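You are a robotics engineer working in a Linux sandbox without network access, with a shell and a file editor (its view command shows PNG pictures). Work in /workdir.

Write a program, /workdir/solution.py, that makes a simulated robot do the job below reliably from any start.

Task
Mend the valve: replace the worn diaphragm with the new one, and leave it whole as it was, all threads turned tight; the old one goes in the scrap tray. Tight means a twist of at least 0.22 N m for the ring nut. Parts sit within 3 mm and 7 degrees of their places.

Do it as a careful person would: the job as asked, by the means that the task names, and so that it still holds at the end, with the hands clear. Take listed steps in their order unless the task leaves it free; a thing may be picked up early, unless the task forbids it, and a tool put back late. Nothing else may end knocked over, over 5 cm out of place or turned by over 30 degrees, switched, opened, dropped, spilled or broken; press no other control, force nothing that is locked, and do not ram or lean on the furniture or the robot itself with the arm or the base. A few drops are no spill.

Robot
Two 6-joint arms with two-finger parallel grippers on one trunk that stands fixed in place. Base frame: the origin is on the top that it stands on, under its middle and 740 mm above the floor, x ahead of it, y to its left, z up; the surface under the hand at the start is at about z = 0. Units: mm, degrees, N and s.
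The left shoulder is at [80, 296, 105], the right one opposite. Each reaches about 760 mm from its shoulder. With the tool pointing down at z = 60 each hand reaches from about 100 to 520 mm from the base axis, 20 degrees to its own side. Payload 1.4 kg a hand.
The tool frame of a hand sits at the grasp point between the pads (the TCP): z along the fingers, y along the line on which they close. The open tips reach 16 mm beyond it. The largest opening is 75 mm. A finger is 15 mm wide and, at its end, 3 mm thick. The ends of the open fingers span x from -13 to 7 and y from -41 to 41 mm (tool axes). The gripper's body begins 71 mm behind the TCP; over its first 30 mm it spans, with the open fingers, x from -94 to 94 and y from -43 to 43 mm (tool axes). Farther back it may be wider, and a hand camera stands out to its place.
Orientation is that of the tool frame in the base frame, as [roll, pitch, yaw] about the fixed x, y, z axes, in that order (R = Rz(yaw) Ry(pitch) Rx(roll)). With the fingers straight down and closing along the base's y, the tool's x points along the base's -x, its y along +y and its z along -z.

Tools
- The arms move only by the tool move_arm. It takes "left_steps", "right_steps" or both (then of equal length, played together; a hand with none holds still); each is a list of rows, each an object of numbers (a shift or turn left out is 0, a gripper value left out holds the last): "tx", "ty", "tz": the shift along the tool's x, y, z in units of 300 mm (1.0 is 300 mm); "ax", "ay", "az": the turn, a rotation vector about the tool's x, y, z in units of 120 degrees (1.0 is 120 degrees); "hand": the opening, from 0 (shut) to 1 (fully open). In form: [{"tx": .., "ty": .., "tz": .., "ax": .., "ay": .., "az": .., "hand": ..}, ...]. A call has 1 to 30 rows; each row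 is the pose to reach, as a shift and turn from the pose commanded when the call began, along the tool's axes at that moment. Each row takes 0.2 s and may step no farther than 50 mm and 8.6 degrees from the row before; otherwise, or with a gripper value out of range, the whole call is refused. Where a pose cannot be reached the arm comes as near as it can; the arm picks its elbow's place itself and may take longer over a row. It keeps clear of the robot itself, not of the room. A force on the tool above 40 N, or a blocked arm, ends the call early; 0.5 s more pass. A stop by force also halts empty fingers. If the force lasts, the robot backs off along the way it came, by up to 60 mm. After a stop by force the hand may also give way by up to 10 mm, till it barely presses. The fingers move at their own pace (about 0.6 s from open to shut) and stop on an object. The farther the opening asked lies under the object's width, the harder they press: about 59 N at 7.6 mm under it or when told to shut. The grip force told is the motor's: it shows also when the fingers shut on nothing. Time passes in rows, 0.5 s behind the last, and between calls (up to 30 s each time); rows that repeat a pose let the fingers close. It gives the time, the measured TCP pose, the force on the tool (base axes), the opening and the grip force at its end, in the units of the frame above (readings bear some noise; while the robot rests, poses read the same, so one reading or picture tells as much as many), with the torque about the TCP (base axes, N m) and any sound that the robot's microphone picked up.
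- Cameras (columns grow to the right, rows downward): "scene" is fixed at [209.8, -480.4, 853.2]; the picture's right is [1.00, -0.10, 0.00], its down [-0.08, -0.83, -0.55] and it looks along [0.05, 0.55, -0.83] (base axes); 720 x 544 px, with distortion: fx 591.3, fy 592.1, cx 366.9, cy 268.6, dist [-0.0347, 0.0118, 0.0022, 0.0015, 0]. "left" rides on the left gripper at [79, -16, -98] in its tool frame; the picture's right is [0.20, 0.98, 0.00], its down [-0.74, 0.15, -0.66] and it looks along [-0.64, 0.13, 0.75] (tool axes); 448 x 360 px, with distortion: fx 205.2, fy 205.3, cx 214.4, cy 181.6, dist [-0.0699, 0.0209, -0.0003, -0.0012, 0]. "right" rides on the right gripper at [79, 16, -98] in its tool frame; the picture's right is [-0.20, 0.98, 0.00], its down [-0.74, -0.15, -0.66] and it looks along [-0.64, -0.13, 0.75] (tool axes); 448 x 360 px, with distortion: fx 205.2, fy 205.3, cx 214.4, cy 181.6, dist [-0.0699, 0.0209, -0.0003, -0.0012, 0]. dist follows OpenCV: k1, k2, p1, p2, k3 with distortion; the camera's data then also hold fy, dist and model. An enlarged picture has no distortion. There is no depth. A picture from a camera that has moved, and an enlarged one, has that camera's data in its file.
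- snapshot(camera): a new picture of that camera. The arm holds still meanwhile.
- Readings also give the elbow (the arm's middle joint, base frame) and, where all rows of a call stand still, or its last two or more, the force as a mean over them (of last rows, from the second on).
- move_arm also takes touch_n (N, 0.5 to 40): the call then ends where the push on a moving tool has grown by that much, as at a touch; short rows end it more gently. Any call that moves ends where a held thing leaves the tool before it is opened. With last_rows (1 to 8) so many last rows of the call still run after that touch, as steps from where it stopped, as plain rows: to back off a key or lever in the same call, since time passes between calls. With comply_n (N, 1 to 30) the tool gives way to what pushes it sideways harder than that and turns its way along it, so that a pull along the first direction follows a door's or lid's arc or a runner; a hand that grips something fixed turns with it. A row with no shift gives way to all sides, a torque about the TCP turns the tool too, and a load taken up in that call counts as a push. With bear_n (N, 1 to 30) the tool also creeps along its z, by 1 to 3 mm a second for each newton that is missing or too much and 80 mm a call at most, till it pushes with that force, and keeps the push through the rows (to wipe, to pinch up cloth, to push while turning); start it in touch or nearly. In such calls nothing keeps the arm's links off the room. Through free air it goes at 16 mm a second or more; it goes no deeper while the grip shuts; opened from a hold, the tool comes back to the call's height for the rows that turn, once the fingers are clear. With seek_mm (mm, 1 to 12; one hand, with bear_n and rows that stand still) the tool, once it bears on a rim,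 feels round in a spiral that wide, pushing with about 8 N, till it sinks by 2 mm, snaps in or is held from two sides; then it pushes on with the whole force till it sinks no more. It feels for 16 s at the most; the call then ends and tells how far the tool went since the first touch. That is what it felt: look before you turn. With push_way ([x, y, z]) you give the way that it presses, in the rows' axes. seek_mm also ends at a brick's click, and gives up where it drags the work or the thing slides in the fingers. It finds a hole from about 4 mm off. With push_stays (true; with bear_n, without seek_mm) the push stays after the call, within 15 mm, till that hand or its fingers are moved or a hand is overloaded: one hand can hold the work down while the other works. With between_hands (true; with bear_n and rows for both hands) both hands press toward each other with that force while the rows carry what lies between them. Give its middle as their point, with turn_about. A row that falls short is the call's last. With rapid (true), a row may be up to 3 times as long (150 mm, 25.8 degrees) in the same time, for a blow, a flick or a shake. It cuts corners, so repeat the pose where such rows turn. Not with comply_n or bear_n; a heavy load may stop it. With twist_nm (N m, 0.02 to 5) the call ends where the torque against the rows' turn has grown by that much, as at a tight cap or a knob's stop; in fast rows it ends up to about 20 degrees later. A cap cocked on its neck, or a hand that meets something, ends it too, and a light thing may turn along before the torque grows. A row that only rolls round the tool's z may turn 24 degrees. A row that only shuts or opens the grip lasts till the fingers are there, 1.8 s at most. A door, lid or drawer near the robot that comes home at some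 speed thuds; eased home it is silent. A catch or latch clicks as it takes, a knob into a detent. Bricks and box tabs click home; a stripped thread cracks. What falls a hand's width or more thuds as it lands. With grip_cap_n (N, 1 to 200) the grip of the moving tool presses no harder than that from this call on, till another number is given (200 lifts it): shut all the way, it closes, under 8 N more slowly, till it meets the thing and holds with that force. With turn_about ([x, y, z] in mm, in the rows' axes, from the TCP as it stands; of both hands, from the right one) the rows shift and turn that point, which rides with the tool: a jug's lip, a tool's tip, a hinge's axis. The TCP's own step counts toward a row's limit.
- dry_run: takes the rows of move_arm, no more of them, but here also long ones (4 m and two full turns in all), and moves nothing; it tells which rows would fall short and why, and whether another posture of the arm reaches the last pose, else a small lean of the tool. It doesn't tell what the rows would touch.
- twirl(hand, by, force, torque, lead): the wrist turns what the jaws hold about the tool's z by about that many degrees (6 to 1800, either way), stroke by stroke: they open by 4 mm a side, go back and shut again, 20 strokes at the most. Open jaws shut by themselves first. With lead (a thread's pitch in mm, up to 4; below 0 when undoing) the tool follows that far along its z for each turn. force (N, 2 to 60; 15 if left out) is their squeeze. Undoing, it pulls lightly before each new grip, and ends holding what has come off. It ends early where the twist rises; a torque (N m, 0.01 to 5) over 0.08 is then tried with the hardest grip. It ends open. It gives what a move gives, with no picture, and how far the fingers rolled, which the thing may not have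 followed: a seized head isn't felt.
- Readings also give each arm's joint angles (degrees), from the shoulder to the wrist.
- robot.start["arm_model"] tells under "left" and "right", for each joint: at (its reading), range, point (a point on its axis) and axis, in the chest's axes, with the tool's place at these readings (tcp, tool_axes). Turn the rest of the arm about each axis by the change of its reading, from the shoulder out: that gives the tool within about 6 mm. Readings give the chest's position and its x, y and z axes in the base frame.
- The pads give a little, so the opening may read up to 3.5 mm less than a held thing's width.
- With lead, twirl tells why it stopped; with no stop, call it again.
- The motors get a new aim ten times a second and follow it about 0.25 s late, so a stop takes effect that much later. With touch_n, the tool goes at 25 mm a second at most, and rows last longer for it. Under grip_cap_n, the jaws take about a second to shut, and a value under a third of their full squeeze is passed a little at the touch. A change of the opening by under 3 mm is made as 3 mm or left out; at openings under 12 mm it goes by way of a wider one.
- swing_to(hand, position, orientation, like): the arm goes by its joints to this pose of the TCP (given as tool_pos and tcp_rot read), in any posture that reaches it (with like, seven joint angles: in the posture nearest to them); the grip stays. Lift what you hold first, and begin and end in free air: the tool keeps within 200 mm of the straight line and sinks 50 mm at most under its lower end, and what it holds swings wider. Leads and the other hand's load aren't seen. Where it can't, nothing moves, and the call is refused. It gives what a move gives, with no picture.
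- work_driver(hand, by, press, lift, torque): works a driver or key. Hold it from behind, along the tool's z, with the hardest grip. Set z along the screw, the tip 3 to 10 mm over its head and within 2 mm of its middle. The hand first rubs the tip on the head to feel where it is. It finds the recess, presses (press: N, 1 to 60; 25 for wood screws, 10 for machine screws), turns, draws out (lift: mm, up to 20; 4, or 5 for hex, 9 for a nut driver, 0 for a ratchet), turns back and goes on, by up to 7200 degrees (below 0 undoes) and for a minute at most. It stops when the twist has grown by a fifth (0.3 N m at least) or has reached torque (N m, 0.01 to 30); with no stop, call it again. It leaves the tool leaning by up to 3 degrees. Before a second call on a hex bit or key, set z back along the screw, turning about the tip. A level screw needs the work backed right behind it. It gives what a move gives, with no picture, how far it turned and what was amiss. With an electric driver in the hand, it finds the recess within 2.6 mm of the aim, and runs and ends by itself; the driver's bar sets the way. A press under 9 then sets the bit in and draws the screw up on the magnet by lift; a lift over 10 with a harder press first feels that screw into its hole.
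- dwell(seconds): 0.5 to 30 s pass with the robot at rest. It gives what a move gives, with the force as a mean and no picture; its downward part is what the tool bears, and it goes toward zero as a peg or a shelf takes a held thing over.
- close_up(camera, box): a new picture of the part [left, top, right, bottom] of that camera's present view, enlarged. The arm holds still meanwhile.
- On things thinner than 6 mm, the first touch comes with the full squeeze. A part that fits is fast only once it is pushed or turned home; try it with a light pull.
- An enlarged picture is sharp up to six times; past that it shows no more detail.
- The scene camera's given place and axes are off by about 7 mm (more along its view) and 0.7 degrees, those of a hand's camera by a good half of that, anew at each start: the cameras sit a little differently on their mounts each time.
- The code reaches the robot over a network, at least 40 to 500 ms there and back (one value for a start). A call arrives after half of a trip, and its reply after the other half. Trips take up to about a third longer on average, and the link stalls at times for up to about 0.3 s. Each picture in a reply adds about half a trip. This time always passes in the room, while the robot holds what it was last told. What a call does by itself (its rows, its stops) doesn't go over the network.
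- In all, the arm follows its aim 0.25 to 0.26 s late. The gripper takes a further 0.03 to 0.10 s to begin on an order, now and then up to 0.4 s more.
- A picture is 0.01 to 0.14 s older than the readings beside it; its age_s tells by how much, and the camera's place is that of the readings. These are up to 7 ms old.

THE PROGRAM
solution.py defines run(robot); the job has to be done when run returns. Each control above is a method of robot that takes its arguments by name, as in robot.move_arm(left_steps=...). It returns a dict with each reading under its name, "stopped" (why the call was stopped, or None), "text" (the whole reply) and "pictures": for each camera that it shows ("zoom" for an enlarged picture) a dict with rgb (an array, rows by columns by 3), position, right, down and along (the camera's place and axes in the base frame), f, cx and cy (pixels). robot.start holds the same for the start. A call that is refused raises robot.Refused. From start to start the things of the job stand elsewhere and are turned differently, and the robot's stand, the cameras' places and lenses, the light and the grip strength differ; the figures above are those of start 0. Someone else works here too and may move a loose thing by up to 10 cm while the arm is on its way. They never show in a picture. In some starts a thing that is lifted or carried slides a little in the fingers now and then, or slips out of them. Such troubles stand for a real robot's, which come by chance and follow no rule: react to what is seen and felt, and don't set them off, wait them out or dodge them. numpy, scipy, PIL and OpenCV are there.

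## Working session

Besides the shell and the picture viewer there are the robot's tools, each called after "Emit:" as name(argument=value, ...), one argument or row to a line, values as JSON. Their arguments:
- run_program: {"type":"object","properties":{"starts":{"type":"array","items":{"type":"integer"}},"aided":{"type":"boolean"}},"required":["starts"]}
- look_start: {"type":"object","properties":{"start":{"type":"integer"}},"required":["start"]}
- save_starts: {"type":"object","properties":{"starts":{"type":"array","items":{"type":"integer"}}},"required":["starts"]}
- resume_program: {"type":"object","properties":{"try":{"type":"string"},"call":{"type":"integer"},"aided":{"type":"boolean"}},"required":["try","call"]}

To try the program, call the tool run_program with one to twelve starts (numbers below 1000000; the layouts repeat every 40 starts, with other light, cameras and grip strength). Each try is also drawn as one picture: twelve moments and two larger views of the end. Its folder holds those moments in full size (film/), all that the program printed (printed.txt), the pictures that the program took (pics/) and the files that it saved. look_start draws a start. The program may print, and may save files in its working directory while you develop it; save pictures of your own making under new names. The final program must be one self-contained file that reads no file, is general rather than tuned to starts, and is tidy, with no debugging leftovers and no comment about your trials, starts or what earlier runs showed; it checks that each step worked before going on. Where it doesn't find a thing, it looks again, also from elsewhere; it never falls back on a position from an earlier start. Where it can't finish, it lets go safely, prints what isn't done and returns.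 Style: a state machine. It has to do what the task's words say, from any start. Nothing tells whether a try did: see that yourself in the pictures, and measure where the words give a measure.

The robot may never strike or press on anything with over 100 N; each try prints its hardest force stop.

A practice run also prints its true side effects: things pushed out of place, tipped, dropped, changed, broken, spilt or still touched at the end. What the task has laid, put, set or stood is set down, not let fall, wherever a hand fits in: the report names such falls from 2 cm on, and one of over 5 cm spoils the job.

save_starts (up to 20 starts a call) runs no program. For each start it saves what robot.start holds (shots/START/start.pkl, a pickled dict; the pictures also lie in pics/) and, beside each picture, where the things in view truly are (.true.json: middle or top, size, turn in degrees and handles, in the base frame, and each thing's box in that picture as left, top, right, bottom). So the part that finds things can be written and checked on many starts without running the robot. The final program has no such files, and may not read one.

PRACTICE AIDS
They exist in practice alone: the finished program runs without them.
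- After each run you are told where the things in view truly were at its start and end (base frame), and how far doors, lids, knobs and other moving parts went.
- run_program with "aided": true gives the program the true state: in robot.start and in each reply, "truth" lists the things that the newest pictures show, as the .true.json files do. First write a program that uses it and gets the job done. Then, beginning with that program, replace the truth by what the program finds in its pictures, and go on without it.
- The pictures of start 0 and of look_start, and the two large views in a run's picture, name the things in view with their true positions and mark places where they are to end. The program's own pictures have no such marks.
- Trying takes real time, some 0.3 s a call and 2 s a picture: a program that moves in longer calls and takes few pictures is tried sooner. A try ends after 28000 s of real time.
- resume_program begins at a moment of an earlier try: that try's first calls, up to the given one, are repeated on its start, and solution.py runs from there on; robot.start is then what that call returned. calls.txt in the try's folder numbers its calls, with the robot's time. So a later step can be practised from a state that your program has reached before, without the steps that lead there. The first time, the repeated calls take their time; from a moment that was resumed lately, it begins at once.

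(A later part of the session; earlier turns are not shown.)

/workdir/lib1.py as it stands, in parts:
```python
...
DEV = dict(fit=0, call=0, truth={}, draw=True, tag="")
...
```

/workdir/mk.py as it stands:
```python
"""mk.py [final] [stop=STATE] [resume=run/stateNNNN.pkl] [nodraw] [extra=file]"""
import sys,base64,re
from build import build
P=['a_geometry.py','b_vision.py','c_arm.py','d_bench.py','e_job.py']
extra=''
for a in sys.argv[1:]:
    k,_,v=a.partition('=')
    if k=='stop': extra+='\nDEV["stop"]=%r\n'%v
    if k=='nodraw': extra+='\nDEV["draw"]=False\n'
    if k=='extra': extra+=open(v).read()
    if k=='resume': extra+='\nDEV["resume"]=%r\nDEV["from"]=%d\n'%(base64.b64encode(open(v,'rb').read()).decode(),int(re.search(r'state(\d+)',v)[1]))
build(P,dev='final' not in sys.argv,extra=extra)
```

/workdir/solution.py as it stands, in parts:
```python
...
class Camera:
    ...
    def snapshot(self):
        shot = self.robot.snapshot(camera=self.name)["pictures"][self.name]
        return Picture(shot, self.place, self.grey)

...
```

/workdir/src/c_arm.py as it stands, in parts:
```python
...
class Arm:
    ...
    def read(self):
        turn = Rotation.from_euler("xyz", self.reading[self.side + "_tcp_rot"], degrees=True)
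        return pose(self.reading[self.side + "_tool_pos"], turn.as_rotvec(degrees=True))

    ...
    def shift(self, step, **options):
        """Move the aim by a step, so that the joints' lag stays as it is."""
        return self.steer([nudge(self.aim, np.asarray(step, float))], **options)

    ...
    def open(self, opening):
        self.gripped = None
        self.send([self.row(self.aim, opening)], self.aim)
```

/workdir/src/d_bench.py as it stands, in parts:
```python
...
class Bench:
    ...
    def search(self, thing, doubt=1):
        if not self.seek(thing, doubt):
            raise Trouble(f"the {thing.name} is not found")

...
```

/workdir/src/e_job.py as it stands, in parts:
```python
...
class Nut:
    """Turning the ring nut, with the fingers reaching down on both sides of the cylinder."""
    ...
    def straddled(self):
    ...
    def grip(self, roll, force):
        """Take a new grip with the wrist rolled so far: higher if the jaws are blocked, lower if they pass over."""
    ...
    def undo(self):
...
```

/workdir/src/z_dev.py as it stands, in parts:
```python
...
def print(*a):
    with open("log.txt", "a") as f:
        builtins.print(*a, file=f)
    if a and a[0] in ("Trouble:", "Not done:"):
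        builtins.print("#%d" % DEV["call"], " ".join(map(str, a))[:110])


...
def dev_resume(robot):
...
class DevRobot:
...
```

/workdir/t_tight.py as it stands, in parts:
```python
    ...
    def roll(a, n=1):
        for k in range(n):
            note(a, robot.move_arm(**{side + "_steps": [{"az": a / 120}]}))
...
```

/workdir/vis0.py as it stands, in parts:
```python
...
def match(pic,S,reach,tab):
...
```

```bash
cd /workdir && cat > snag.py <<'E'
import glob,re,numpy as np
np.set_printoptions(precision=2,suppress=True,linewidth=200)
rows=[]
num=lambda s:np.array([float(x) for x in re.findall(r'-?\d+\.?\d*(?:e-?\d+)?',s)])
for d in sorted(glob.glob('runs/02[5-9]_start*')+glob.glob('runs/03[013]_start*')):
    try: L=open(d+'/log.txt').read().split('\n')
    except: continue
    yaw=None;st=None;tot=0;done=False;rel={};miss={};T={};before={};side=None;stops=[]
    for l in L:
        m=re.match(r'=== STATE (\w+)',l)
        if m:
            st=m[1]; done|=st=='WITHDRAW'
            if st=='TIGHTEN_NUT': before=dict(T)
        m=re.search(r'TRUTH ([a-z ]+) \((\[.*\]), (\d+)\) (\S+)',l)
        if m:
            T[m[1]]=(num(m[2]),int(m[3]),float(m[4]))
            if m[1]=='ring nut':
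                y=float(m[4])
                if st=='TIGHTEN_NUT': tot+=(yaw-y+40)%360-40
                yaw=y
        if 'note released [' in l: rel[st]=num(l.split('released')[1])
        if 'note seated miss' in l: miss[st]=num(l.split('miss')[1])
        if st=='TIGHTEN_NUT' and 'roll<run_down' in l:
            side=l.split('] ')[1][0]
            if 'STOP' in l: stops.append(int(tot))
    if done and len(rel)==3:
        c=T['ring nut'][0]
        off=lambda S,k:(S[k][0]-np.r_[c[:2],0]).astype(int).tolist()+[S[k][1]] if k in S else None
        rows.append((tot,d[5:],side,rel,miss,off(before,'air cylinder'),off(T,'air cylinder'),off(before,'new diaphragm'),[off(before,k) for k in T if 'pist' in k or 'spring' in k],stops))
for r in sorted(rows,key=lambda r:r[0]): print(int(r[0]),r[1],r[2],'cyl',r[5],r[6],'dia',r[7],r[8],r[9],r[3]['FIT_CYLINDER'][:5])
for tag,sel in (('early',lambda t:t<1480),('usual',lambda t:1499<t<1507)):
    for st in ('FIT_DIAPHRAGM','FIT_PISTON','FIT_CYLINDER'):
        a=np.array([r[3][st][:5] for r in rows if sel(r[0])]); print(tag,st,len(a),a.mean(0),a.std(0))
E
python3 snag.py | sed 's/, /,/g'
```

```text
1441 028_start171 l cyl [0,0,107,0] [0,0,107,0] dia [0,0,75,0] [[-1,0,91,0],[-1,-1,112,0]] [1440] [-0.6   0.33 -0.37  0.56  0.75]
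1443 026_start158 r cyl [0,0,107,0] [0,0,107,0] dia [0,0,75,0] [[-1,0,91,0],[0,0,112,0]] [1443] [-0.93 -0.54 -0.06 -0.29  1.04]
1448 028_start182 l cyl [0,0,107,0] [0,0,107,0] dia [0,-1,75,0] [[-1,0,91,0],[-1,0,112,0]] [1448] [-0.67  0.28  0.08  0.63  0.66]
1450 031_start176 l cyl [0,0,107,0] [0,0,107,0] dia [0,-1,75,0] [[-1,0,91,0],[0,0,112,0]] [1450] [-0.55  0.35 -0.09  0.44  0.32]
1451 031_start207 l cyl [0,0,107,0] [0,0,107,0] dia [0,-1,75,0] [[0,-1,91,0],[1,-1,112,0]] [1445] [-0.62  0.2   0.18  0.39  0.95]
1453 031_start212 l cyl [0,0,107,0] [0,0,107,0] dia [0,-1,75,0] [[0,-1,91,0],[0,-1,112,0]] [1434] [-0.47  0.06 -0.01  0.19  0.39]
1458 025_start127 l cyl [0,0,107,0] [0,0,107,0] dia [0,-1,75,0] [[0,0,91,0],[0,0,112,0]] [1451] [-0.81  0.22  0.64  0.12  0.57]
1458 033_start284 l cyl [0,0,107,0] [0,0,107,0] dia [0,-1,75,0] [[0,0,91,0],[0,0,112,0]] [1442,1458] [-0.81  0.24  0.26  0.41  1.14]
1467 028_start170 r cyl [0,0,107,0] [0,0,107,0] dia [-1,0,75,0] [[-1,0,91,0],[-1,0,112,0]] [1459] [-0.5  -0.4   0.05 -0.84  0.33]
1500 026_start133 r cyl [0,-1,107,0] [0,-1,107,0] dia [0,0,75,0] [[0,-1,91,0],[-1,0,112,0]] [1497] [-0.04  0.   -0.42  0.95  0.75]
1500 026_start156 l cyl [0,-1,107,0] [0,-1,107,0] dia [0,-1,75,0] [[-1,-1,91,0],[-1,-1,112,0]] [1497] [-0.58  0.27 -0.31  1.06  0.78]
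1500 031_start213 r cyl [0,0,107,0] [0,0,107,0] dia [0,0,75,0] [[0,0,91,0],[-1,-1,112,0]] [1496] [-0.84 -0.44  0.29 -0.17  1.32]
1501 025_start121 l cyl [0,-1,107,0] [0,-1,107,0] dia [0,0,75,0] [[-1,0,91,0],[-1,0,112,0]] [1491] [-0.59  0.35 -0.01  0.91  0.11]
1501 028_start131 l cyl [-1,-1,107,0] [0,-1,107,0] dia [0,0,75,0] [[-1,0,91,0],[-1,1,112,0]] [1501] [-0.36  0.36 -0.24  1.03 -0.04]
1501 033_start281 l cyl [-1,0,107,0] [-1,0,107,0] dia [0,0,75,0] [[0,0,91,0],[-1,-1,112,0]] [1492] [-0.78  0.52 -0.29  0.18 -0.21]
1502 025_start120 l cyl [0,-1,107,0] [0,-1,107,0] dia [0,0,75,0] [[-1,0,91,0],[0,0,112,0]] [1500] [-0.74  0.44  0.31  1.36  0.57]
1502 025_start125 r cyl [-1,0,107,0] [-1,0,107,0] dia [0,-1,75,0] [[-1,-1,91,0],[0,-1,112,0]] [1497] [-0.54 -0.01  0.23 -0.31 -0.45]
1502 026_start122 r cyl [1,0,107,0] [1,0,107,0] dia [0,0,75,0] [[1,0,91,0],[1,0,112,0]] [1497] [-0.65 -0.29  0.11  0.19  1.71]
1502 026_start140 l cyl [1,-1,107,0] [0,-1,107,0] dia [0,0,75,0] [[0,0,91,0],[0,0,112,0]] [1501] [-0.84  0.21  0.2   1.03  1.67]
1502 026_start143 r cyl [1,0,107,0] [1,0,107,0] dia [0,-1,75,0] [[0,-1,91,0],[0,-2,112,0]] [1499] [-0.42 -0.12 -0.37  0.12  1.63]
1502 028_start103 r cyl [0,0,107,0] [0,0,107,0] dia [1,0,75,0] [[0,0,91,0],[1,0,112,0]] [1501] [-0.73 -0.07  0.43  0.24  0.77]
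1502 028_start165 r cyl [1,0,107,0] [1,0,107,0] dia [0,0,75,0] [[0,0,91,0],[0,-1,112,0]] [1502] [-0.7  -0.36  0.14 -0.02  1.82]
1502 028_start179 r cyl [0,-1,107,0] [0,-1,107,0] dia [0,0,75,0] [[0,-1,91,0],[-1,0,112,0]] [1501] [-0.66 -0.3  -0.    0.57  1.19]
1502 031_start181 r cyl [1,0,107,0] [1,0,107,0] dia [1,0,75,0] [[1,-1,91,0],[1,0,112,0]] [1490] [-0.88 -0.17 -0.36 -0.34  1.61]
1502 031_start225 l cyl [-1,0,107,0] [-1,0,107,0] dia [1,0,75,0] [[0,-1,91,0],[0,0,112,0]] [1489] [-0.42  0.27 -0.01  0.23 -0.14]
1502 031_start234 l cyl [1,0,107,0] [1,0,107,0] dia [0,0,75,0] [[0,-1,91,0],[0,0,112,0]] [1498] [-0.94  0.13  0.34  0.17  1.96]
1502 033_start303 r cyl [1,0,107,0] [1,0,107,0] dia [0,-1,75,0] [[0,-1,91,0],[0,-1,112,0]] [1495] [-1.16 -0.24  0.51 -0.06  2.04]
1503 025_start126 r cyl [1,0,107,0] [-1,0,107,0] dia [0,0,75,0] [[0,-1,91,0],[0,0,112,0]] [1503] [-0.77 -0.59  0.04  0.17  1.82]
1503 025_start129 r cyl [1,0,107,0] [1,0,107,0] dia [0,0,75,0] [[0,0,91,0],[0,0,112,0]] [1499] [-0.77 -0.61 -0.14 -0.49  1.13]
1503 026_start135 r cyl [1,0,107,0] [1,0,107,0] dia [0,0,75,0] [[1,0,91,0],[1,0,112,0]] [1503] [-0.78 -0.51  0.28 -0.67  2.02]
1503 026_start144 l cyl [1,0,107,0] [0,0,107,0] dia [0,0,75,0] [[0,0,91,0],[1,1,112,0]] [1493] [-0.94  0.09  0.44  0.45  1.51]
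1503 026_start148 r cyl [0,-1,107,0] [0,-1,107,0] dia [0,0,75,0] [[0,0,91,0],[0,-1,112,0]] [1499] [-0.35 -0.25 -0.75  0.49  0.94]
1503 028_start177 r cyl [1,0,107,0] [1,0,107,0] dia [0,0,75,0] [[0,-1,91,0],[0,-1,112,0]] [1498] [-0.63 -0.24  0.04  0.24  1.84]
1503 028_start178 r cyl [0,-1,107,0] [0,0,107,0] dia [0,-1,75,0] [[1,0,91,0],[0,0,112,0]] [1497] [-0.4  -0.1  -0.06  0.22  0.75]
1503 031_start215 r cyl [0,-1,107,0] [0,-1,107,0] dia [0,0,75,0] [[0,0,91,0],[0,0,112,0]] [1502] [-0.54 -0.29 -0.01  0.73  1.05]
1503 031_start221 r cyl [1,0,107,0] [1,0,107,0] dia [0,0,75,0] [[0,-1,91,0],[0,-1,112,0]] [1490] [-0.83 -0.51 -0.22 -0.06  1.5 ]
1503 031_start226 r cyl [1,-1,107,0] [1,-1,107,0] dia [1,0,75,0] [[1,0,91,0],[1,1,112,0]] [1500] [-0.95 -0.2   0.34  0.15  1.55]
1503 031_start235 r cyl [1,0,107,0] [1,0,107,0] dia [1,0,75,0] [[1,-1,91,0],[0,-1,112,0]] [1498] [-0.84 -0.56  0.13 -0.65  1.75]
1503 033_start280 l cyl [0,0,107,0] [-1,0,107,0] dia [0,-1,75,0] [[0,0,91,0],[1,0,112,0]] [1502] [-0.47  0.25  0.15 -0.2  -0.18]
1503 033_start283 r cyl [1,0,107,0] [1,0,107,0] dia [0,-1,75,0] [[1,-1,91,0],[1,-1,112,0]] [1501] [-0.82 -0.07  0.18  0.01  1.61]
1503 033_start286 r cyl [0,0,107,0] [0,0,107,0] dia [1,0,75,0] [[0,-1,91,0],[1,0,112,0]] [1503] [-0.63 -0.48 -0.12 -0.06  0.98]
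1503 033_start288 r cyl [1,-1,107,0] [0,-1,107,0] dia [0,0,75,0] [[1,0,91,0],[0,0,112,0]] [1503] [-0.98 -0.44 -0.21  0.39  1.26]
1503 033_start289 r cyl [0,0,107,0] [0,0,107,0] dia [0,0,75,0] [[0,0,91,0],[0,1,112,0]] [1501] [-0.78 -0.39 -0.51 -0.47  0.97]
1503 033_start304 l cyl [-1,0,107,0] [-1,0,107,0] dia [0,0,75,0] [[0,0,91,0],[0,0,112,0]] [1498] [-0.46  0.09  0.21  0.08 -0.3 ]
1503 033_start307 r cyl [1,0,107,0] [1,0,107,0] dia [1,0,75,0] [[0,0,91,0],[1,-1,112,0]] [1502] [-0.99 -0.76 -0.34 -0.59  1.43]
1504 026_start152 r cyl [1,-1,107,0] [1,0,107,0] dia [0,0,75,0] [[0,-1,91,0],[0,-1,112,0]] [1503] [-0.92 -0.27  0.33  0.26  2.16]
1504 031_start233 l cyl [0,-1,107,0] [0,-1,107,0] dia [0,-1,75,0] [[0,-1,91,0],[-1,-1,112,0]] [1504] [-0.56  0.45 -0.18  1.31  1.13]
1504 033_start282 r cyl [0,0,107,0] [0,0,107,0] dia [1,0,75,0] [[0,0,91,0],[0,0,112,0]] [1500] [-0.42 -0.32 -0.24 -0.79  1.45]
1504 033_start294 l cyl [-1,-1,107,0] [-1,-1,107,0] dia [0,0,75,0] [[-1,0,91,0],[-1,0,112,0]] [1503] [-0.39  0.32 -0.22  0.84  0.05]
1505 028_start180 l cyl [1,0,107,0] [1,0,107,0] dia [0,0,75,0] [[0,-1,91,0],[1,0,112,0]] [1502] [-0.96  0.28  0.45  0.69  1.89]
1518 025_start123 r cyl [1,0,107,0] [1,0,107,0] dia [0,0,75,0] [[1,-1,91,0],[0,-1,112,0]] [1514] [-0.92 -0.1  -0.01  0.22  1.8 ]
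1524 026_start127 l cyl [1,0,107,0] [1,0,107,0] dia [0,0,75,0] [[0,0,91,0],[-1,-1,112,0]] [1522] [-1.1   0.15  0.65  0.21  1.73]
1646 025_start134 l cyl [0,-1,107,0] [0,-1,107,0] dia [0,0,75,0] [[0,0,91,0],[0,0,112,0]] [1645] [-0.77  0.71 -0.17  1.34  0.63]
1721 026_start157 l cyl [0,-1,107,0] [0,0,107,0] dia [0,-1,75,0] [[0,-1,91,0],[0,-1,112,0]] [1716] [-0.85  0.54  0.11  1.32  0.72]
1777 025_start131 l cyl [0,-1,107,0] [1,0,107,0] dia [0,-1,75,0] [[0,-1,91,0],[-1,-2,112,0]] [1776] [-0.5   0.44 -0.11  1.46  0.56]
early FIT_DIAPHRAGM 9 [-0.08 -0.41  0.19 -0.01  0.35] [0.34 0.11 0.41 0.2  0.27]
early FIT_PISTON 9 [ 0.02 -0.74  0.27  0.    0.08] [0.49 0.5  0.19 0.06 0.09]
early FIT_CYLINDER 9 [-0.66  0.08  0.08  0.18  0.68] [0.15 0.31 0.26 0.44 0.29]
usual FIT_DIAPHRAGM 41 [ 0.19 -0.13 -0.15 -0.12  0.46] [0.32 0.4  0.56 0.31 0.38]
usual FIT_PISTON 41 [ 0.35 -0.41  0.18 -0.01  0.07] [0.56 0.45 0.23 0.12 0.11]
usual FIT_CYLINDER 41 [-0.68 -0.11  0.    0.22  1.11] [0.23 0.34 0.3  0.54 0.73]
```

```bash
cd /workdir && sed -n 26,48p runs/040_start439/calls.txt | tr '\n' ';'; cat > t_back.py <<'E'
def run(robot):
    side = "left"
    out = []
    def note(r):
        s = robot.snapshot(camera=side)
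        T = {t["name"]: t for t in s["truth"]}
        out.append("%d:%.2f" % (T["ring nut"]["yaw"], r[side + "_torque"][2]))
    r = robot.move_arm(left_steps=[{"hand": 0}], grip_cap_n=32)
    print(r[side + "_finger_force"], r[side + "_gripper_width"])
    note(r)
    for k in range(60):
        note(robot.move_arm(**{side + "_steps": [{"az": (-1 if k < 18 else -2) / 120}]}))
    out.append("\nforward")
    for k in range(62):
        r = robot.move_arm(**{side + "_steps": [{"az": 2 / 120}]})
        note(r)
        if r[side + "_torque"][2] > 0.6: break
    print(" ".join(out))
E
cp t_back.py solution.py
```

```text
26 58.4 s move_arm;27 58.8 s snapshot;28 59.3 s snapshot;29 63.2 s move_arm;30 63.6 s close_up;31 67.8 s move_arm;32 68.4 s close_up;33 70.0 s move_arm;34 71.6 s move_arm;35 73.3 s move_arm;36 73.6 s close_up;37 74.5 s close_up;38 75.4 s close_up;39 77.7 s move_arm;40 79.6 s move_arm;41 81.7 s move_arm;42 82.8 s move_arm;43 84.9 s move_arm;44 86.0 s move_arm;45 87.2 s move_arm;46 90.2 s move_arm;47 92.2 s move_arm;48 94.4 s move_arm;
```

Emit:
resume_program(
  try="040_start439",
  call=38,
  aided=true,
)

```text
start 439: the program ran to its end; ended at 276 s after 242 calls; force stops 0; side effects: dv nut is still touched; picture: runs/045_start439/film.png
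truly, at the start (base frame, mm): new diaphragm middle [233.0, 83.0, 13.0], turned -37.0 degrees; air cylinder middle [310.0, 200.0, 107.0], turned -90.0 degrees; ring nut middle [310.0, 200.0, 72.0], turned -90.0 degrees; scrap tray top [370.0, -130.0, 4.0], turned -90.0 degrees; leaflet middle [500.0, 287.0, 133.0], turned -92.0 degrees; scrap tray middle [370.0, -130.0, 16.0], turned -90.0 degrees
truly, at the end (base frame, mm): new diaphragm middle [233.0, 83.0, 13.0], turned -37.0 degrees; air cylinder middle [310.0, 200.0, 107.0], turned -90.0 degrees; ring nut middle [310.0, 200.0, 72.0], turned -90.0 degrees; scrap tray top [370.0, -130.0, 4.0], turned -90.0 degrees; leaflet middle [500.0, 287.0, 133.0], turned -92.0 degrees; scrap tray middle [370.0, -130.0, 16.0], turned -90.0 degrees
28.6 53.5
-90:-0.06 -90:-0.10 -90:-0.16 -90:-0.40 -90:-0.46 -89:-0.44 -88:-0.48 -87:-0.51 -86:-0.46 -85:-0.47 -84:-0.48 -83:-0.31 -82:-0.45 -81:-0.46 -80:-0.44 -79:-0.37 -78:-0.36 -77:-0.36 -75:-0.30 -73:-0.29 -71:-0.26 -68:-0.24 -67:-0.19 -65:-0.18 -62:-0.18 -60:-0.12 -58:-0.11 -56:-0.05 -54:-0.16 -52:-0.12 -50:-0.09 -48:-0.02 -47:-0.10 -44:-0.14 -43:-0.11 -41:-0.14 -39:-0.10 -36:-0.07 -35:-0.08 -33:-0.13 -31:-0.11 -28:-0.11 -27:-0.09 -25:-0.11 -23:-0.10 -20:-0.10 -19:-0.14 -17:-0.09 -15:-0.16 -13:-0.10 -10:-0.11 -9:-0.12 -6:-0.13 -5:-0.10 -2:-0.11 -1:-0.10 1:-0.12 4:-0.11 6:-0.12 8:-0.10 10:-0.12 
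forward 9:0.03 8:0.07 6:0.10 3:0.11 2:0.07 0:0.06 -2:0.11 -4:0.07 -6:0.09 -8:0.10 -10:0.10 -12:0.05 -14:0.08 -15:0.16 -17:0.10 -20:0.07 -22:0.11 -24:0.10 -26:0.11 -28:0.08 -30:0.12 -31:0.09 -33:0.09 -36:0.11 -38:0.13 -40:0.15 -42:0.17 -44:0.15 -46:0.10 -48:0.14 -50:0.14 -51:0.11 -54:0.13 -56:0.10 -58:0.14 -59:0.13 -62:0.11 -64:0.16 -65:0.20 -67:0.20 -69:0.23 -71:0.25 -72:0.31 -74:0.32 -77:0.29 -78:0.39 -80:0.40 -81:0.41 -84:0.37 -85:0.48 -87:0.47 -89:0.47 -90:0.53 -90:0.51 -90:0.47 -90:0.30 -90:0.33 -90:0.54 -90:0.59 -90:0.67
```

```bash
cd /workdir && sed -n 26,44p runs/040_start437/calls.txt | tr '\n' ';'
```

```text
26 51.3 s move_arm;27 51.5 s snapshot;28 51.7 s snapshot;29 56.7 s move_arm;30 56.9 s close_up;31 60.8 s move_arm;32 60.9 s close_up;33 62.1 s move_arm;34 63.0 s move_arm;35 64.2 s move_arm;36 65.7 s move_arm;37 65.8 s close_up;38 66.3 s close_up;39 66.8 s close_up;40 68.7 s move_arm;41 69.5 s move_arm;42 70.4 s move_arm;43 71.8 s move_arm;44 73.7 s move_arm;
```

Emit:
resume_program(
  try="040_start437",
  call=39,
  aided=true,
)

```text
start 437: the program ran to its end; ended at 187 s after 220 calls; force stops 0; side effects: dv nut is still touched; picture: runs/046_start437/film.png
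truly, at the start (base frame, mm): new diaphragm middle [213.0, -82.0, 13.0], turned -139.0 degrees; air cylinder middle [310.0, 100.0, 107.0], turned -90.0 degrees; ring nut middle [310.0, 100.0, 72.0], turned -90.0 degrees; scrap tray top [335.0, -132.0, 4.0], turned 27.0 degrees; scrap tray middle [335.0, -132.0, 16.0], turned 27.0 degrees; leaflet middle [618.0, -14.0, 133.0], turned -104.0 degrees
truly, at the end (base frame, mm): new diaphragm middle [213.0, -82.0, 13.0], turned -139.0 degrees; air cylinder middle [310.0, 100.0, 107.0], turned -90.0 degrees; ring nut middle [310.0, 100.0, 72.0], turned -90.0 degrees; scrap tray top [335.0, -132.0, 4.0], turned 27.0 degrees; scrap tray middle [335.0, -132.0, 16.0], turned 27.0 degrees; leaflet middle [618.0, -14.0, 133.0], turned -104.0 degrees
27.0 53.4
-90:-0.03 -90:-0.15 -90:-0.24 -90:-0.35 -90:-0.46 -90:-0.47 -90:-0.40 -90:-0.36 -90:-0.24 -90:-0.25 -90:-0.30 -90:-0.35 -89:-0.43 -89:-0.49 -88:-0.48 -87:-0.45 -87:-0.46 -85:-0.44 -84:-0.48 -82:-0.45 -80:-0.43 -78:-0.35 -75:-0.32 -73:-0.31 -71:-0.24 -68:-0.13 -67:-0.15 -64:-0.19 -62:-0.15 -60:-0.09 -58:-0.08 -56:-0.12 -54:-0.11 -52:-0.08 -50:-0.08 -48:-0.09 -46:-0.09 -44:-0.14 -42:-0.12 -40:-0.11 -38:-0.11 -35:-0.13 -34:-0.10 -32:-0.13 -30:-0.11 -28:-0.12 -26:-0.12 -24:-0.14 -21:-0.12 -19:-0.12 -17:-0.05 -16:-0.09 -14:-0.11 -11:-0.11 -9:-0.09 -7:-0.10 -5:-0.10 -3:-0.14 -1:-0.14 1:-0.13 3:-0.08 
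forward 2:0.06 1:0.10 -1:0.13 -3:0.08 -5:0.11 -7:0.14 -9:0.11 -11:0.09 -13:0.10 -15:0.11 -17:0.07 -19:0.10 -21:0.10 -23:0.09 -25:0.11 -27:0.13 -29:0.06 -31:0.08 -33:0.08 -35:0.08 -37:0.17 -39:0.08 -41:0.09 -43:0.09 -46:0.13 -47:0.07 -50:0.14 -51:0.09 -53:0.06 -56:0.10 -57:0.08 -60:0.11 -62:0.09 -64:0.15 -65:0.14 -67:0.15 -69:0.20 -71:0.26 -73:0.31 -74:0.32 -77:0.35 -78:0.38 -80:0.40 -82:0.39 -84:0.39 -85:0.47 -87:0.45 -89:0.42 -90:0.63
```

```bash
cd /workdir && cat src/z_dev.py; cat build.py; ls runs/033_start284/*.pkl runs/033_start289/*.pkl | xargs -n1 basename | tr '\n' ' '
```

```text
# ------------------------------------------------------------------------------ development
import json, pickle, base64, time, sys
np.set_printoptions(suppress=True, precision=2, linewidth=220)
DEV = dict(fit=0, call=0, truth={}, draw=True, tag="")
import builtins


def print(*a):
    with open("log.txt", "a") as f:
        builtins.print(*a, file=f)
    if a and a[0] in ("Trouble:", "Not done:"):
        builtins.print("#%d" % DEV["call"], " ".join(map(str, a))[:110])


def dev_keep(picture, shape, guess, spread, others, span):
    if DEV["draw"]:
        pack = lambda S: [(s.corners.astype(np.float32), s.colour, s.traced) for s in S]
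        pickle.dump(dict(png=cv2.imencode(".png", picture.raw)[1].tobytes(), K=picture.matrix, place=picture.place, grey=picture.grey, shape=pack(shape), guess=guess, spread=spread, others=pack(others), span=span, who=sys._getframe(2).f_code.co_name), open("fit%03d.pkl" % (DEV["fit"] + 1), "wb"))


def dev_fit(picture, line, offsets, clarity, misses, step, H):
    DEV["fit"] += 1
    good = (clarity > 0.25) & (abs(misses) < 1.5)
    who = sys._getframe(2).f_code.co_name
    print("     fit", DEV["fit"], who, DEV["tag"], "n", len(good), "inl %.2f" % good.mean(), "x", step, "sd", np.sqrt(np.diag(np.linalg.inv(H))))
    if DEV["draw"]:
        im = picture.raw[:, :, ::-1].copy()
        for u, g, c in zip(line.pixels, good, clarity):
            cv2.circle(im, tuple(np.round(u).astype(int)), 1, (0, 255, 0) if g else (255, 0, 255) if c > 0.25 else (0, 160, 255), -1)
        cv2.imwrite("fit%03d_%s.jpg" % (DEV["fit"], who), im, [1, 88])


STANDARD = ("time:", "chest") + tuple(s + k for s in ("left", "right") for k in ("_tool_pos", "_tcp_rot", "_ft_force", "_torque", "_gripper_width", "_finger_force", "_joint angles", "_elbow", " joints allow"))


def dev_move(arm, rows, options, lag):
    r, h = arm.reading, arm.side
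    f = sys._getframe(2)
    names = []
    while f and len(names) < 3 and f.f_code.co_name != "run":
        if f.f_code.co_name not in ("steer", "send"):
            names.append(f.f_code.co_name)
        f = f.f_back
    extra = [l for l in r["text"].split("\n") if l and not l.startswith(STANDARD) and "mean force" not in l and l != r["stopped"]]
    print("#%d [%.0f] %s %s n%d %s: at %s lag %s F %s M %s w %s g %s" % (DEV["call"], r["time"], h[0], "<".join(names), len(rows), options or "", arm.tool[:3, 3].round(1), lag.round(1), r[h + "_ft_force"], r[h + "_torque"], r[h + "_gripper_width"], r[h + "_finger_force"]), ("STOP " + r["stopped"]) if r["stopped"] else "", extra or "")


def dev_note(*a):
    print("     note", *a)


def dev_spot(camera, thing, place, frame, score):
    print("     spot", camera.name, thing.name, place.round(), "->", None if frame is None else (frame[:3, 3].round(1), round(tilt(frame), 1), round(bearing(frame[:3, 0]))), "score %.2f" % score)


class DevPickler(pickle.Pickler):
    def persistent_id(self, o):
        if isinstance(o, DevRobot): return "robot"
        if isinstance(o, type) and o.__module__ == __name__: return "class " + o.__name__
        if isinstance(o, State): return "state " + o.name
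        if isinstance(o, np.ndarray) and o.dtype == np.uint8 and o.ndim == 3: return "picture %d %d" % o.shape[:2]


def dev_save(job):
    DevPickler(open("state%04d.pkl" % DEV["call"], "wb")).dump(job)


def dev_state(job):
    DEV["job"] = job
    print("=== STATE", job.state.name, "call", DEV["call"], "real %.0f" % (time.time() - DEV.setdefault("t0", time.time())), "error", [(a.side, a.error.round(1)) for a in job.bench.arms])
    dev_save(job)
    if job.state.name == DEV.get("stop"):
        job.state = State.WITHDRAW
    if job.state.name == "UNDO_NUT" or DEV.get("stop"):
        dev_map(job.bench)
        print("   things", [(t.name, t.frame[:3, 3].round(), round(bearing(t.frame[:3, 0]))) for t in (job.bench.body, job.bench.tray, job.bench.new) if t.frame is not None])


def dev_map(b):
    im = cv2.resize(np.dstack([b.bare * 255] * 3).astype(np.uint8), None, fx=4, fy=4, interpolation=cv2.INTER_NEAREST)
    for s in b.solids():
        cv2.polylines(im, [cv2.convexHull(((s.corners[:, :2] + (5, 655)) * 0.4).astype(np.int32))], True, (0, 0, 255))
    cv2.imwrite("map.jpg", im[::-1])


def dev_trouble(job):
    job.bench.scene.snapshot()


def dev_resume(robot):
    import io
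    class U(pickle.Unpickler):
        def persistent_load(self, k):
            kind, *rest = k.split()
            return robot if kind == "robot" else globals()[rest[0]] if kind == "class" else State[rest[0]] if kind == "state" else np.zeros((int(rest[0]), int(rest[1]), 3), np.uint8)
    job = U(io.BytesIO(base64.b64decode(DEV["resume"]))).load()
    for a in job.bench.arms:
        a.reading = robot.start
    DEV["call"] = DEV["from"]
    return job


class DevRobot:
    def __init__(self, robot):
        self.robot, self.Refused = robot, robot.Refused
        self.start = dict(robot.start)

    def __getattr__(self, name):
        if name.startswith("__"):

        def call(**kw):
            r = (dev_inject(self.robot, kw) if name == "move_arm" and DEV.get("inject") else None) or getattr(self.robot, name)(**kw)
            DEV["call"] += 1
            for t in r.get("truth") or []:
                if "centre" in t:
                    now = (t["centre"], t["tilt"], t["yaw"] if t["name"] == "ring nut" else 0)
                    if DEV["truth"].get(t["name"]) != now:
                        print("        TRUTH", t["name"], now[:2], t["yaw"])
                    DEV["truth"][t["name"]] = now
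            return r
        return call
import sys,glob,re
def build(parts,dev=True,out='/workdir/solution.py',extra=''):
    s=''.join(open('/workdir/src/'+p).read() for p in parts)
    if dev: s+=open('/workdir/src/z_dev.py').read()+extra
    else: s=''.join(l for l in s.splitlines(True) if '#DEV' not in l)
    open(out,'w').write(s);compile(s,out,'exec')
fit001.pkl fit002.pkl fit003.pkl fit004.pkl fit005.pkl fit006.pkl fit007.pkl fit008.pkl fit009.pkl fit010.pkl fit011.pkl fit012.pkl fit013.pkl fit014.pkl fit015.pkl fit016.pkl fit017.pkl fit018.pkl fit019.pkl fit020.pkl fit021.pkl fit022.pkl fit023.pkl fit024.pkl fit025.pkl fit026.pkl fit027.pkl fit028.pkl fit029.pkl fit030.pkl fit031.pkl fit032.pkl fit033.pkl fit034.pkl fit035.pkl fit036.pkl fit037.pkl fit038.pkl fit039.pkl fit040.pkl fit041.pkl fit042.pkl fit043.pkl fit044.pkl fit045.pkl fit046.pkl fit047.pkl fit048.pkl fit049.pkl fit050.pkl fit051.pkl fit052.pkl fit053.pkl fit054.pkl fit055.pkl fit056.pkl fit057.pkl fit058.pkl fit059.pkl fit060.pkl fit061.pkl fit062.pkl fit063.pkl fit064.pkl fit065.pkl fit066.pkl fit067.pkl fit068.pkl fit069.pkl fit070.pkl fit071.pkl fit072.pkl fit073.pkl fit074.pkl fit075.pkl fit076.pkl fit077.pkl fit078.pkl fit079.pkl fit080.pkl fit081.pkl fit082.pkl fit083.pkl fit084.pkl fit085.pkl fit086.pkl fit087.pkl fit088.pkl fit089.pkl fit090.pkl fit091.pkl fit092.pkl state0000.pkl state0030.pkl state0103.pkl state0123.pkl state0140.pkl state0159.pkl state0186.pkl state0210.pkl state0214.pkl state0243.pkl state0321.pkl fit001.pkl fit002.pkl fit003.pkl fit004.pkl fit005.pkl fit006.pkl fit007.pkl fit008.pkl fit009.pkl fit010.pkl fit011.pkl fit012.pkl fit013.pkl fit014.pkl fit015.pkl fit016.pkl fit017.pkl fit018.pkl fit019.pkl fit020.pkl fit021.pkl fit022.pkl fit023.pkl fit024.pkl fit025.pkl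 fit026.pkl fit027.pkl fit028.pkl fit029.pkl fit030.pkl fit031.pkl fit032.pkl fit033.pkl fit034.pkl fit035.pkl fit036.pkl fit037.pkl fit038.pkl fit039.pkl fit040.pkl fit041.pkl fit042.pkl fit043.pkl fit044.pkl fit045.pkl fit046.pkl fit047.pkl fit048.pkl fit049.pkl fit050.pkl fit051.pkl fit052.pkl fit053.pkl fit054.pkl fit055.pkl fit056.pkl fit057.pkl fit058.pkl fit059.pkl fit060.pkl fit061.pkl fit062.pkl fit063.pkl fit064.pkl fit065.pkl fit066.pkl fit067.pkl fit068.pkl fit069.pkl fit070.pkl fit071.pkl fit072.pkl fit073.pkl fit074.pkl fit075.pkl fit076.pkl fit077.pkl fit078.pkl fit079.pkl fit080.pkl fit081.pkl fit082.pkl fit083.pkl fit084.pkl fit085.pkl fit086.pkl fit087.pkl fit088.pkl fit089.pkl fit090.pkl fit091.pkl fit092.pkl fit093.pkl fit094.pkl state0000.pkl state0029.pkl state0109.pkl state0128.pkl state0146.pkl state0165.pkl state0190.pkl state0217.pkl state0221.pkl state0250.pkl state0307.pkl 
```

```bash
cd /workdir && cat > x_lib.py <<'E'

class Meter:
    def __init__(self, job):
        self.bench = job.bench; self.nut = Nut(job.bench); self.arm = self.nut.arm
        self.total, self.yaw, self.out = 0, None, []
    def tick(self, show=True):
        c, t, y = DEV["truth"]["ring nut"]
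        if self.yaw is not None: self.total += (self.yaw - y + self.wrap) % 360 - self.wrap
        self.yaw = y
        z = "" if getattr(self, "z", None) == c[2] else "[z%d]" % c[2]
        self.z = c[2]
        if show: self.out.append("%s%d:%.2f" % (z, self.total, self.arm.twist))
    wrap = 60
    def flush(self, tag):
        T = DEV["truth"]
        builtins.print(tag, " ".join(self.out), "| yaw", self.yaw, "cyl", T.get("air cylinder")); self.out = []
    def strokes(self, n, push=True):
        for k in range(n):
            self.nut.grip(-110, 25); self.tick(False)
            if k == 0 and push: self.arm.shift((0, 0, -4, 0, 0, 0))
            self.arm.roll(220, pace=12, twist_nm=0.2); self.tick()
        self.flush("strokes")
    def creep(self, step, n, limit=0.62, regrip=None, force=32):
        if regrip is not None: self.nut.grip(regrip, force)
        for k in range(n):
            self.arm.roll(step); self.tick()
            if abs(self.arm.twist) > limit and self.arm.twist * step > 0: break
        self.flush("creep %d" % step)

def run(robot):
    robot = DevRobot(robot)
    experiment(dev_resume(robot))
E
cat > x_b.py <<'E'

def experiment(job):
    m = Meter(job)
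    with m.nut.straddled():
        m.strokes(6)
        m.creep(6, 18, regrip=-110)
        m.creep(2, 60, regrip=-60)
        m.creep(-2, 25)
E
cat x_lib.py x_b.py > /tmp/x.py; python3 mk.py nodraw resume=runs/033_start289/state0109.pkl extra=/tmp/x.py
```

```text
(no output)
```

Emit:
resume_program(
  try="033_start289",
  call=109,
  aided=true,
)

```text
start 289: the program ran to its end; ended at 349 s after 117 calls; force stops 0; side effects: none; picture: runs/047_start289/film.png
truly, at the start (base frame, mm): new diaphragm middle [285.0, -277.0, 13.0], turned 99.0 degrees; air cylinder middle [210.0, -100.0, 107.0], turned -90.0 degrees; ring nut middle [210.0, -100.0, 72.0], turned -90.0 degrees; scrap tray top [270.0, -430.0, 4.0], turned -90.0 degrees; scrap tray middle [270.0, -430.0, 16.0], turned -90.0 degrees; leaflet middle [509.0, -42.0, 133.0], turned -72.0 degrees
truly, at the end (base frame, mm): new diaphragm middle [285.0, -277.0, 13.0], turned 99.0 degrees; air cylinder middle [210.0, -100.0, 107.0], turned -90.0 degrees; ring nut middle [210.0, -100.0, 72.0], turned 40.0 degrees; scrap tray top [270.0, -430.0, 4.0], turned -90.0 degrees; leaflet middle [509.0, -42.0, 133.0], turned -72.0 degrees; scrap tray middle [270.0, -430.0, 16.0], turned -90.0 degrees
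strokes [z77]219:0.13 [z76]437:0.13 655:0.13 [z75]874:0.09 [z74]1092:0.10 [z73]1309:0.15 | yaw 131.0 cyl ([210.0, -100.0, 107.0], 0, 0)
creep 6 1314:0.12 1321:0.14 1327:0.13 1333:0.10 1338:0.11 1344:0.14 1350:0.13 1356:0.12 1362:0.12 1368:0.15 1374:0.11 [z72]1380:0.13 1386:0.14 1392:0.10 1398:0.11 1404:0.13 1410:0.15 1416:0.20 | yaw 24.0 cyl ([210.0, -100.0, 107.0], 0, 0)
creep 2 1416:0.12 1418:0.17 1419:0.20 1421:0.25 1423:0.25 1424:0.28 1427:0.33 1428:0.34 1430:0.36 1431:0.41 1433:0.42 1435:0.45 1436:0.38 1436:0.32 1436:0.28 1437:0.46 1439:0.46 1441:0.41 1442:0.60 1442:0.60 1442:0.83 | yaw -2.0 cyl ([210.0, -100.0, 107.0], 0, 0)
creep -2 1442:0.62 1442:0.26 1441:0.03 1441:-0.20 1441:-0.39 1440:-0.45 1438:-0.51 1436:-0.49 1434:-0.45 1432:-0.44 1430:-0.40 1428:-0.35 1425:-0.31 1423:-0.28 1421:-0.22 1419:-0.23 1417:-0.19 1415:-0.20 1413:-0.16 1410:-0.11 1408:-0.14 1406:-0.11 1404:-0.16 1402:-0.15 1400:-0.11 | yaw 40.0 cyl ([210.0, -100.0, 107.0], 0, 0)
```

```bash
cd /workdir && cat > x_b.py <<'E'

def experiment(job):
    for attempt in range(2):
        m = Meter(job)
        with m.nut.straddled():
            m.strokes(6)
            m.creep(8, 11, regrip=-110)
            m.creep(3, 50, regrip=-80, limit=0.7)
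        if attempt == 0: Nut(job.bench).undo()
E
cat x_lib.py x_b.py > /tmp/x.py; python3 mk.py nodraw resume=runs/033_start289/state0250.pkl extra=/tmp/x.py
```

```text
(no output)
```

Emit:
resume_program(
  try="033_start289",
  call=250,
  aided=true,
)

```text
start 289: the program ran to its end; ended at 822 s after 293 calls; force stops 0; side effects: none; picture: runs/048_start289/film.png
truly, at the start (base frame, mm): new diaphragm middle [285.0, -277.0, 13.0], turned 99.0 degrees; air cylinder middle [210.0, -100.0, 107.0], turned -90.0 degrees; ring nut middle [210.0, -100.0, 72.0], turned -90.0 degrees; scrap tray top [270.0, -430.0, 4.0], turned -90.0 degrees; scrap tray middle [270.0, -430.0, 16.0], turned -90.0 degrees; leaflet middle [509.0, -42.0, 133.0], turned -72.0 degrees
truly, at the end (base frame, mm): air cylinder middle [210.0, -101.0, 107.0], turned -92.0 degrees; ring nut middle [210.0, -100.0, 72.0], turned -47.0 degrees; worn diaphragm middle [272.0, -432.0, 17.0], turned -175.0 degrees; scrap tray top [270.0, -430.0, 4.0], turned -90.0 degrees; leaflet middle [509.0, -42.0, 133.0], turned -72.0 degrees; scrap tray middle [270.0, -430.0, 16.0], turned -90.0 degrees
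strokes [z77]219:0.11 [z76]436:0.11 653:0.02 [z75]872:0.08 [z74]1090:0.11 [z73]1306:0.10 | yaw 134.0 cyl ([210.0, -100.0, 107.0], 0, 0)
creep 8 1312:0.12 1320:0.12 1328:0.13 1336:0.11 1344:0.12 1353:0.13 1360:0.13 1368:0.10 1376:0.11 [z72]1384:0.09 1392:0.13 | yaw 48.0 cyl ([210.0, -100.0, 107.0], 0, 0)
creep 3 1393:0.08 1395:0.12 1398:0.11 1401:0.12 1404:0.13 1407:0.13 1410:0.11 1413:0.12 1416:0.13 1419:0.12 1422:0.14 1425:0.12 1428:0.16 1431:0.10 1434:0.12 1436:0.12 1439:0.16 1442:0.07 1445:0.11 1448:0.10 1452:0.15 1454:0.12 1457:0.09 1460:0.13 1463:0.06 1466:0.12 1469:0.10 1472:0.10 1475:0.11 1478:0.11 1481:0.14 1484:0.09 1487:0.08 1490:0.08 1492:0.22 1494:0.19 1496:0.33 1499:0.39 1501:0.48 1504:0.69 1506:0.72 | yaw -66.0 cyl ([210.0, -100.0, 107.0], 0, 0)
strokes [z77]220:0.13 [z76]437:0.11 654:0.10 [z75]873:0.14 [z74]1091:0.09 [z73]1308:0.11 | yaw 152.0 cyl ([210.0, -101.0, 107.0], 0, 0)
creep 8 1314:0.13 1323:0.14 1330:0.12 1338:0.12 1346:0.08 1354:0.13 1362:0.11 1370:0.11 [z72]1378:0.15 1386:0.14 1394:0.14 | yaw 66.0 cyl ([210.0, -101.0, 107.0], 0, 0)
creep 3 1396:0.11 1398:0.11 1401:0.08 1404:0.09 1407:0.11 1410:0.12 1413:0.07 1416:0.11 1419:0.11 1422:0.12 1425:0.12 1428:0.04 1431:0.10 1434:0.09 1437:0.08 1440:0.10 1443:0.12 1446:0.13 1449:0.11 1451:0.09 1455:0.10 1458:0.15 1461:0.12 1464:0.09 1466:0.07 1470:0.12 1473:0.13 1476:0.13 1479:0.14 1482:0.11 1485:0.13 1488:0.11 1491:0.12 1493:0.22 1495:0.35 1497:0.38 1500:0.33 1500:0.37 1500:0.30 1501:0.42 1503:0.60 1506:0.65 1507:0.77 | yaw -47.0 cyl ([210.0, -101.0, 107.0], 0, 0)
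```

```bash
cd /workdir; ls; cat x_lib.py; echo ------; cat x_b.py; wc -l src/*.py
```

```text
__pycache__
bias.py
build.py
cal.py
col.py
col2.py
colstat.py
dims1.py
dims2.py
dims3.py
drop.py
ed1.py
ed2.py
ed3.py
ed4.py
exp1.py
exp2.py
exp3.py
exp4.py
exp5.py
exp6.py
final_v1.py
flank.py
flank2.py
flank3.py
fr.py
inl.py
kin.py
lay.py
lg.py
lib0.py
lib1.py
main.py
mk.py
montage.py
nutseq.py
nutyaw.py
nutz.py
off.py
pics
pics.py
plansim.py
proof.py
reg.py
runs
scan.py
seatstat.py
shots
slips.py
snag.py
solution.py
spotstat.py
src
src_ctx6
src_v0
start0
sub.py
t1.py
t10.py
t11.py
t2.py
t3.py
t4.py
t5.py
t6.py
t7.py
t8.py
t9.py
t_back.py
t_tight.py
unused.py
view
vis0.py
x_b.py
x_lib.py

class Meter:
    def __init__(self, job):
        self.bench = job.bench; self.nut = Nut(job.bench); self.arm = self.nut.arm
        self.total, self.yaw, self.out = 0, None, []
    def tick(self, show=True):
        c, t, y = DEV["truth"]["ring nut"]
        if self.yaw is not None: self.total += (self.yaw - y + self.wrap) % 360 - self.wrap
        self.yaw = y
        z = "" if getattr(self, "z", None) == c[2] else "[z%d]" % c[2]
        self.z = c[2]
        if show: self.out.append("%s%d:%.2f" % (z, self.total, self.arm.twist))
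    wrap = 60
    def flush(self, tag):
        T = DEV["truth"]
        builtins.print(tag, " ".join(self.out), "| yaw", self.yaw, "cyl", T.get("air cylinder")); self.out = []
    def strokes(self, n, push=True):
        for k in range(n):
            self.nut.grip(-110, 25); self.tick(False)
            if k == 0 and push: self.arm.shift((0, 0, -4, 0, 0, 0))
            self.arm.roll(220, pace=12, twist_nm=0.2); self.tick()
        self.flush("strokes")
    def creep(self, step, n, limit=0.62, regrip=None, force=32):
        if regrip is not None: self.nut.grip(regrip, force)
        for k in range(n):
            self.arm.roll(step); self.tick()
            if abs(self.arm.twist) > limit and self.arm.twist * step > 0: break
        self.flush("creep %d" % step)

def run(robot):
    robot = DevRobot(robot)
    experiment(dev_resume(robot))
------

def experiment(job):
    for attempt in range(2):
        m = Meter(job)
        with m.nut.straddled():
            m.strokes(6)
            m.creep(8, 11, regrip=-110)
            m.creep(3, 50, regrip=-80, limit=0.7)
        if attempt == 0: Nut(job.bench).undo()
  186 src/a_geometry.py
  282 src/b_vision.py
  227 src/c_arm.py
  313 src/d_bench.py
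  510 src/e_job.py
  124 src/z_dev.py
 1642 total
```

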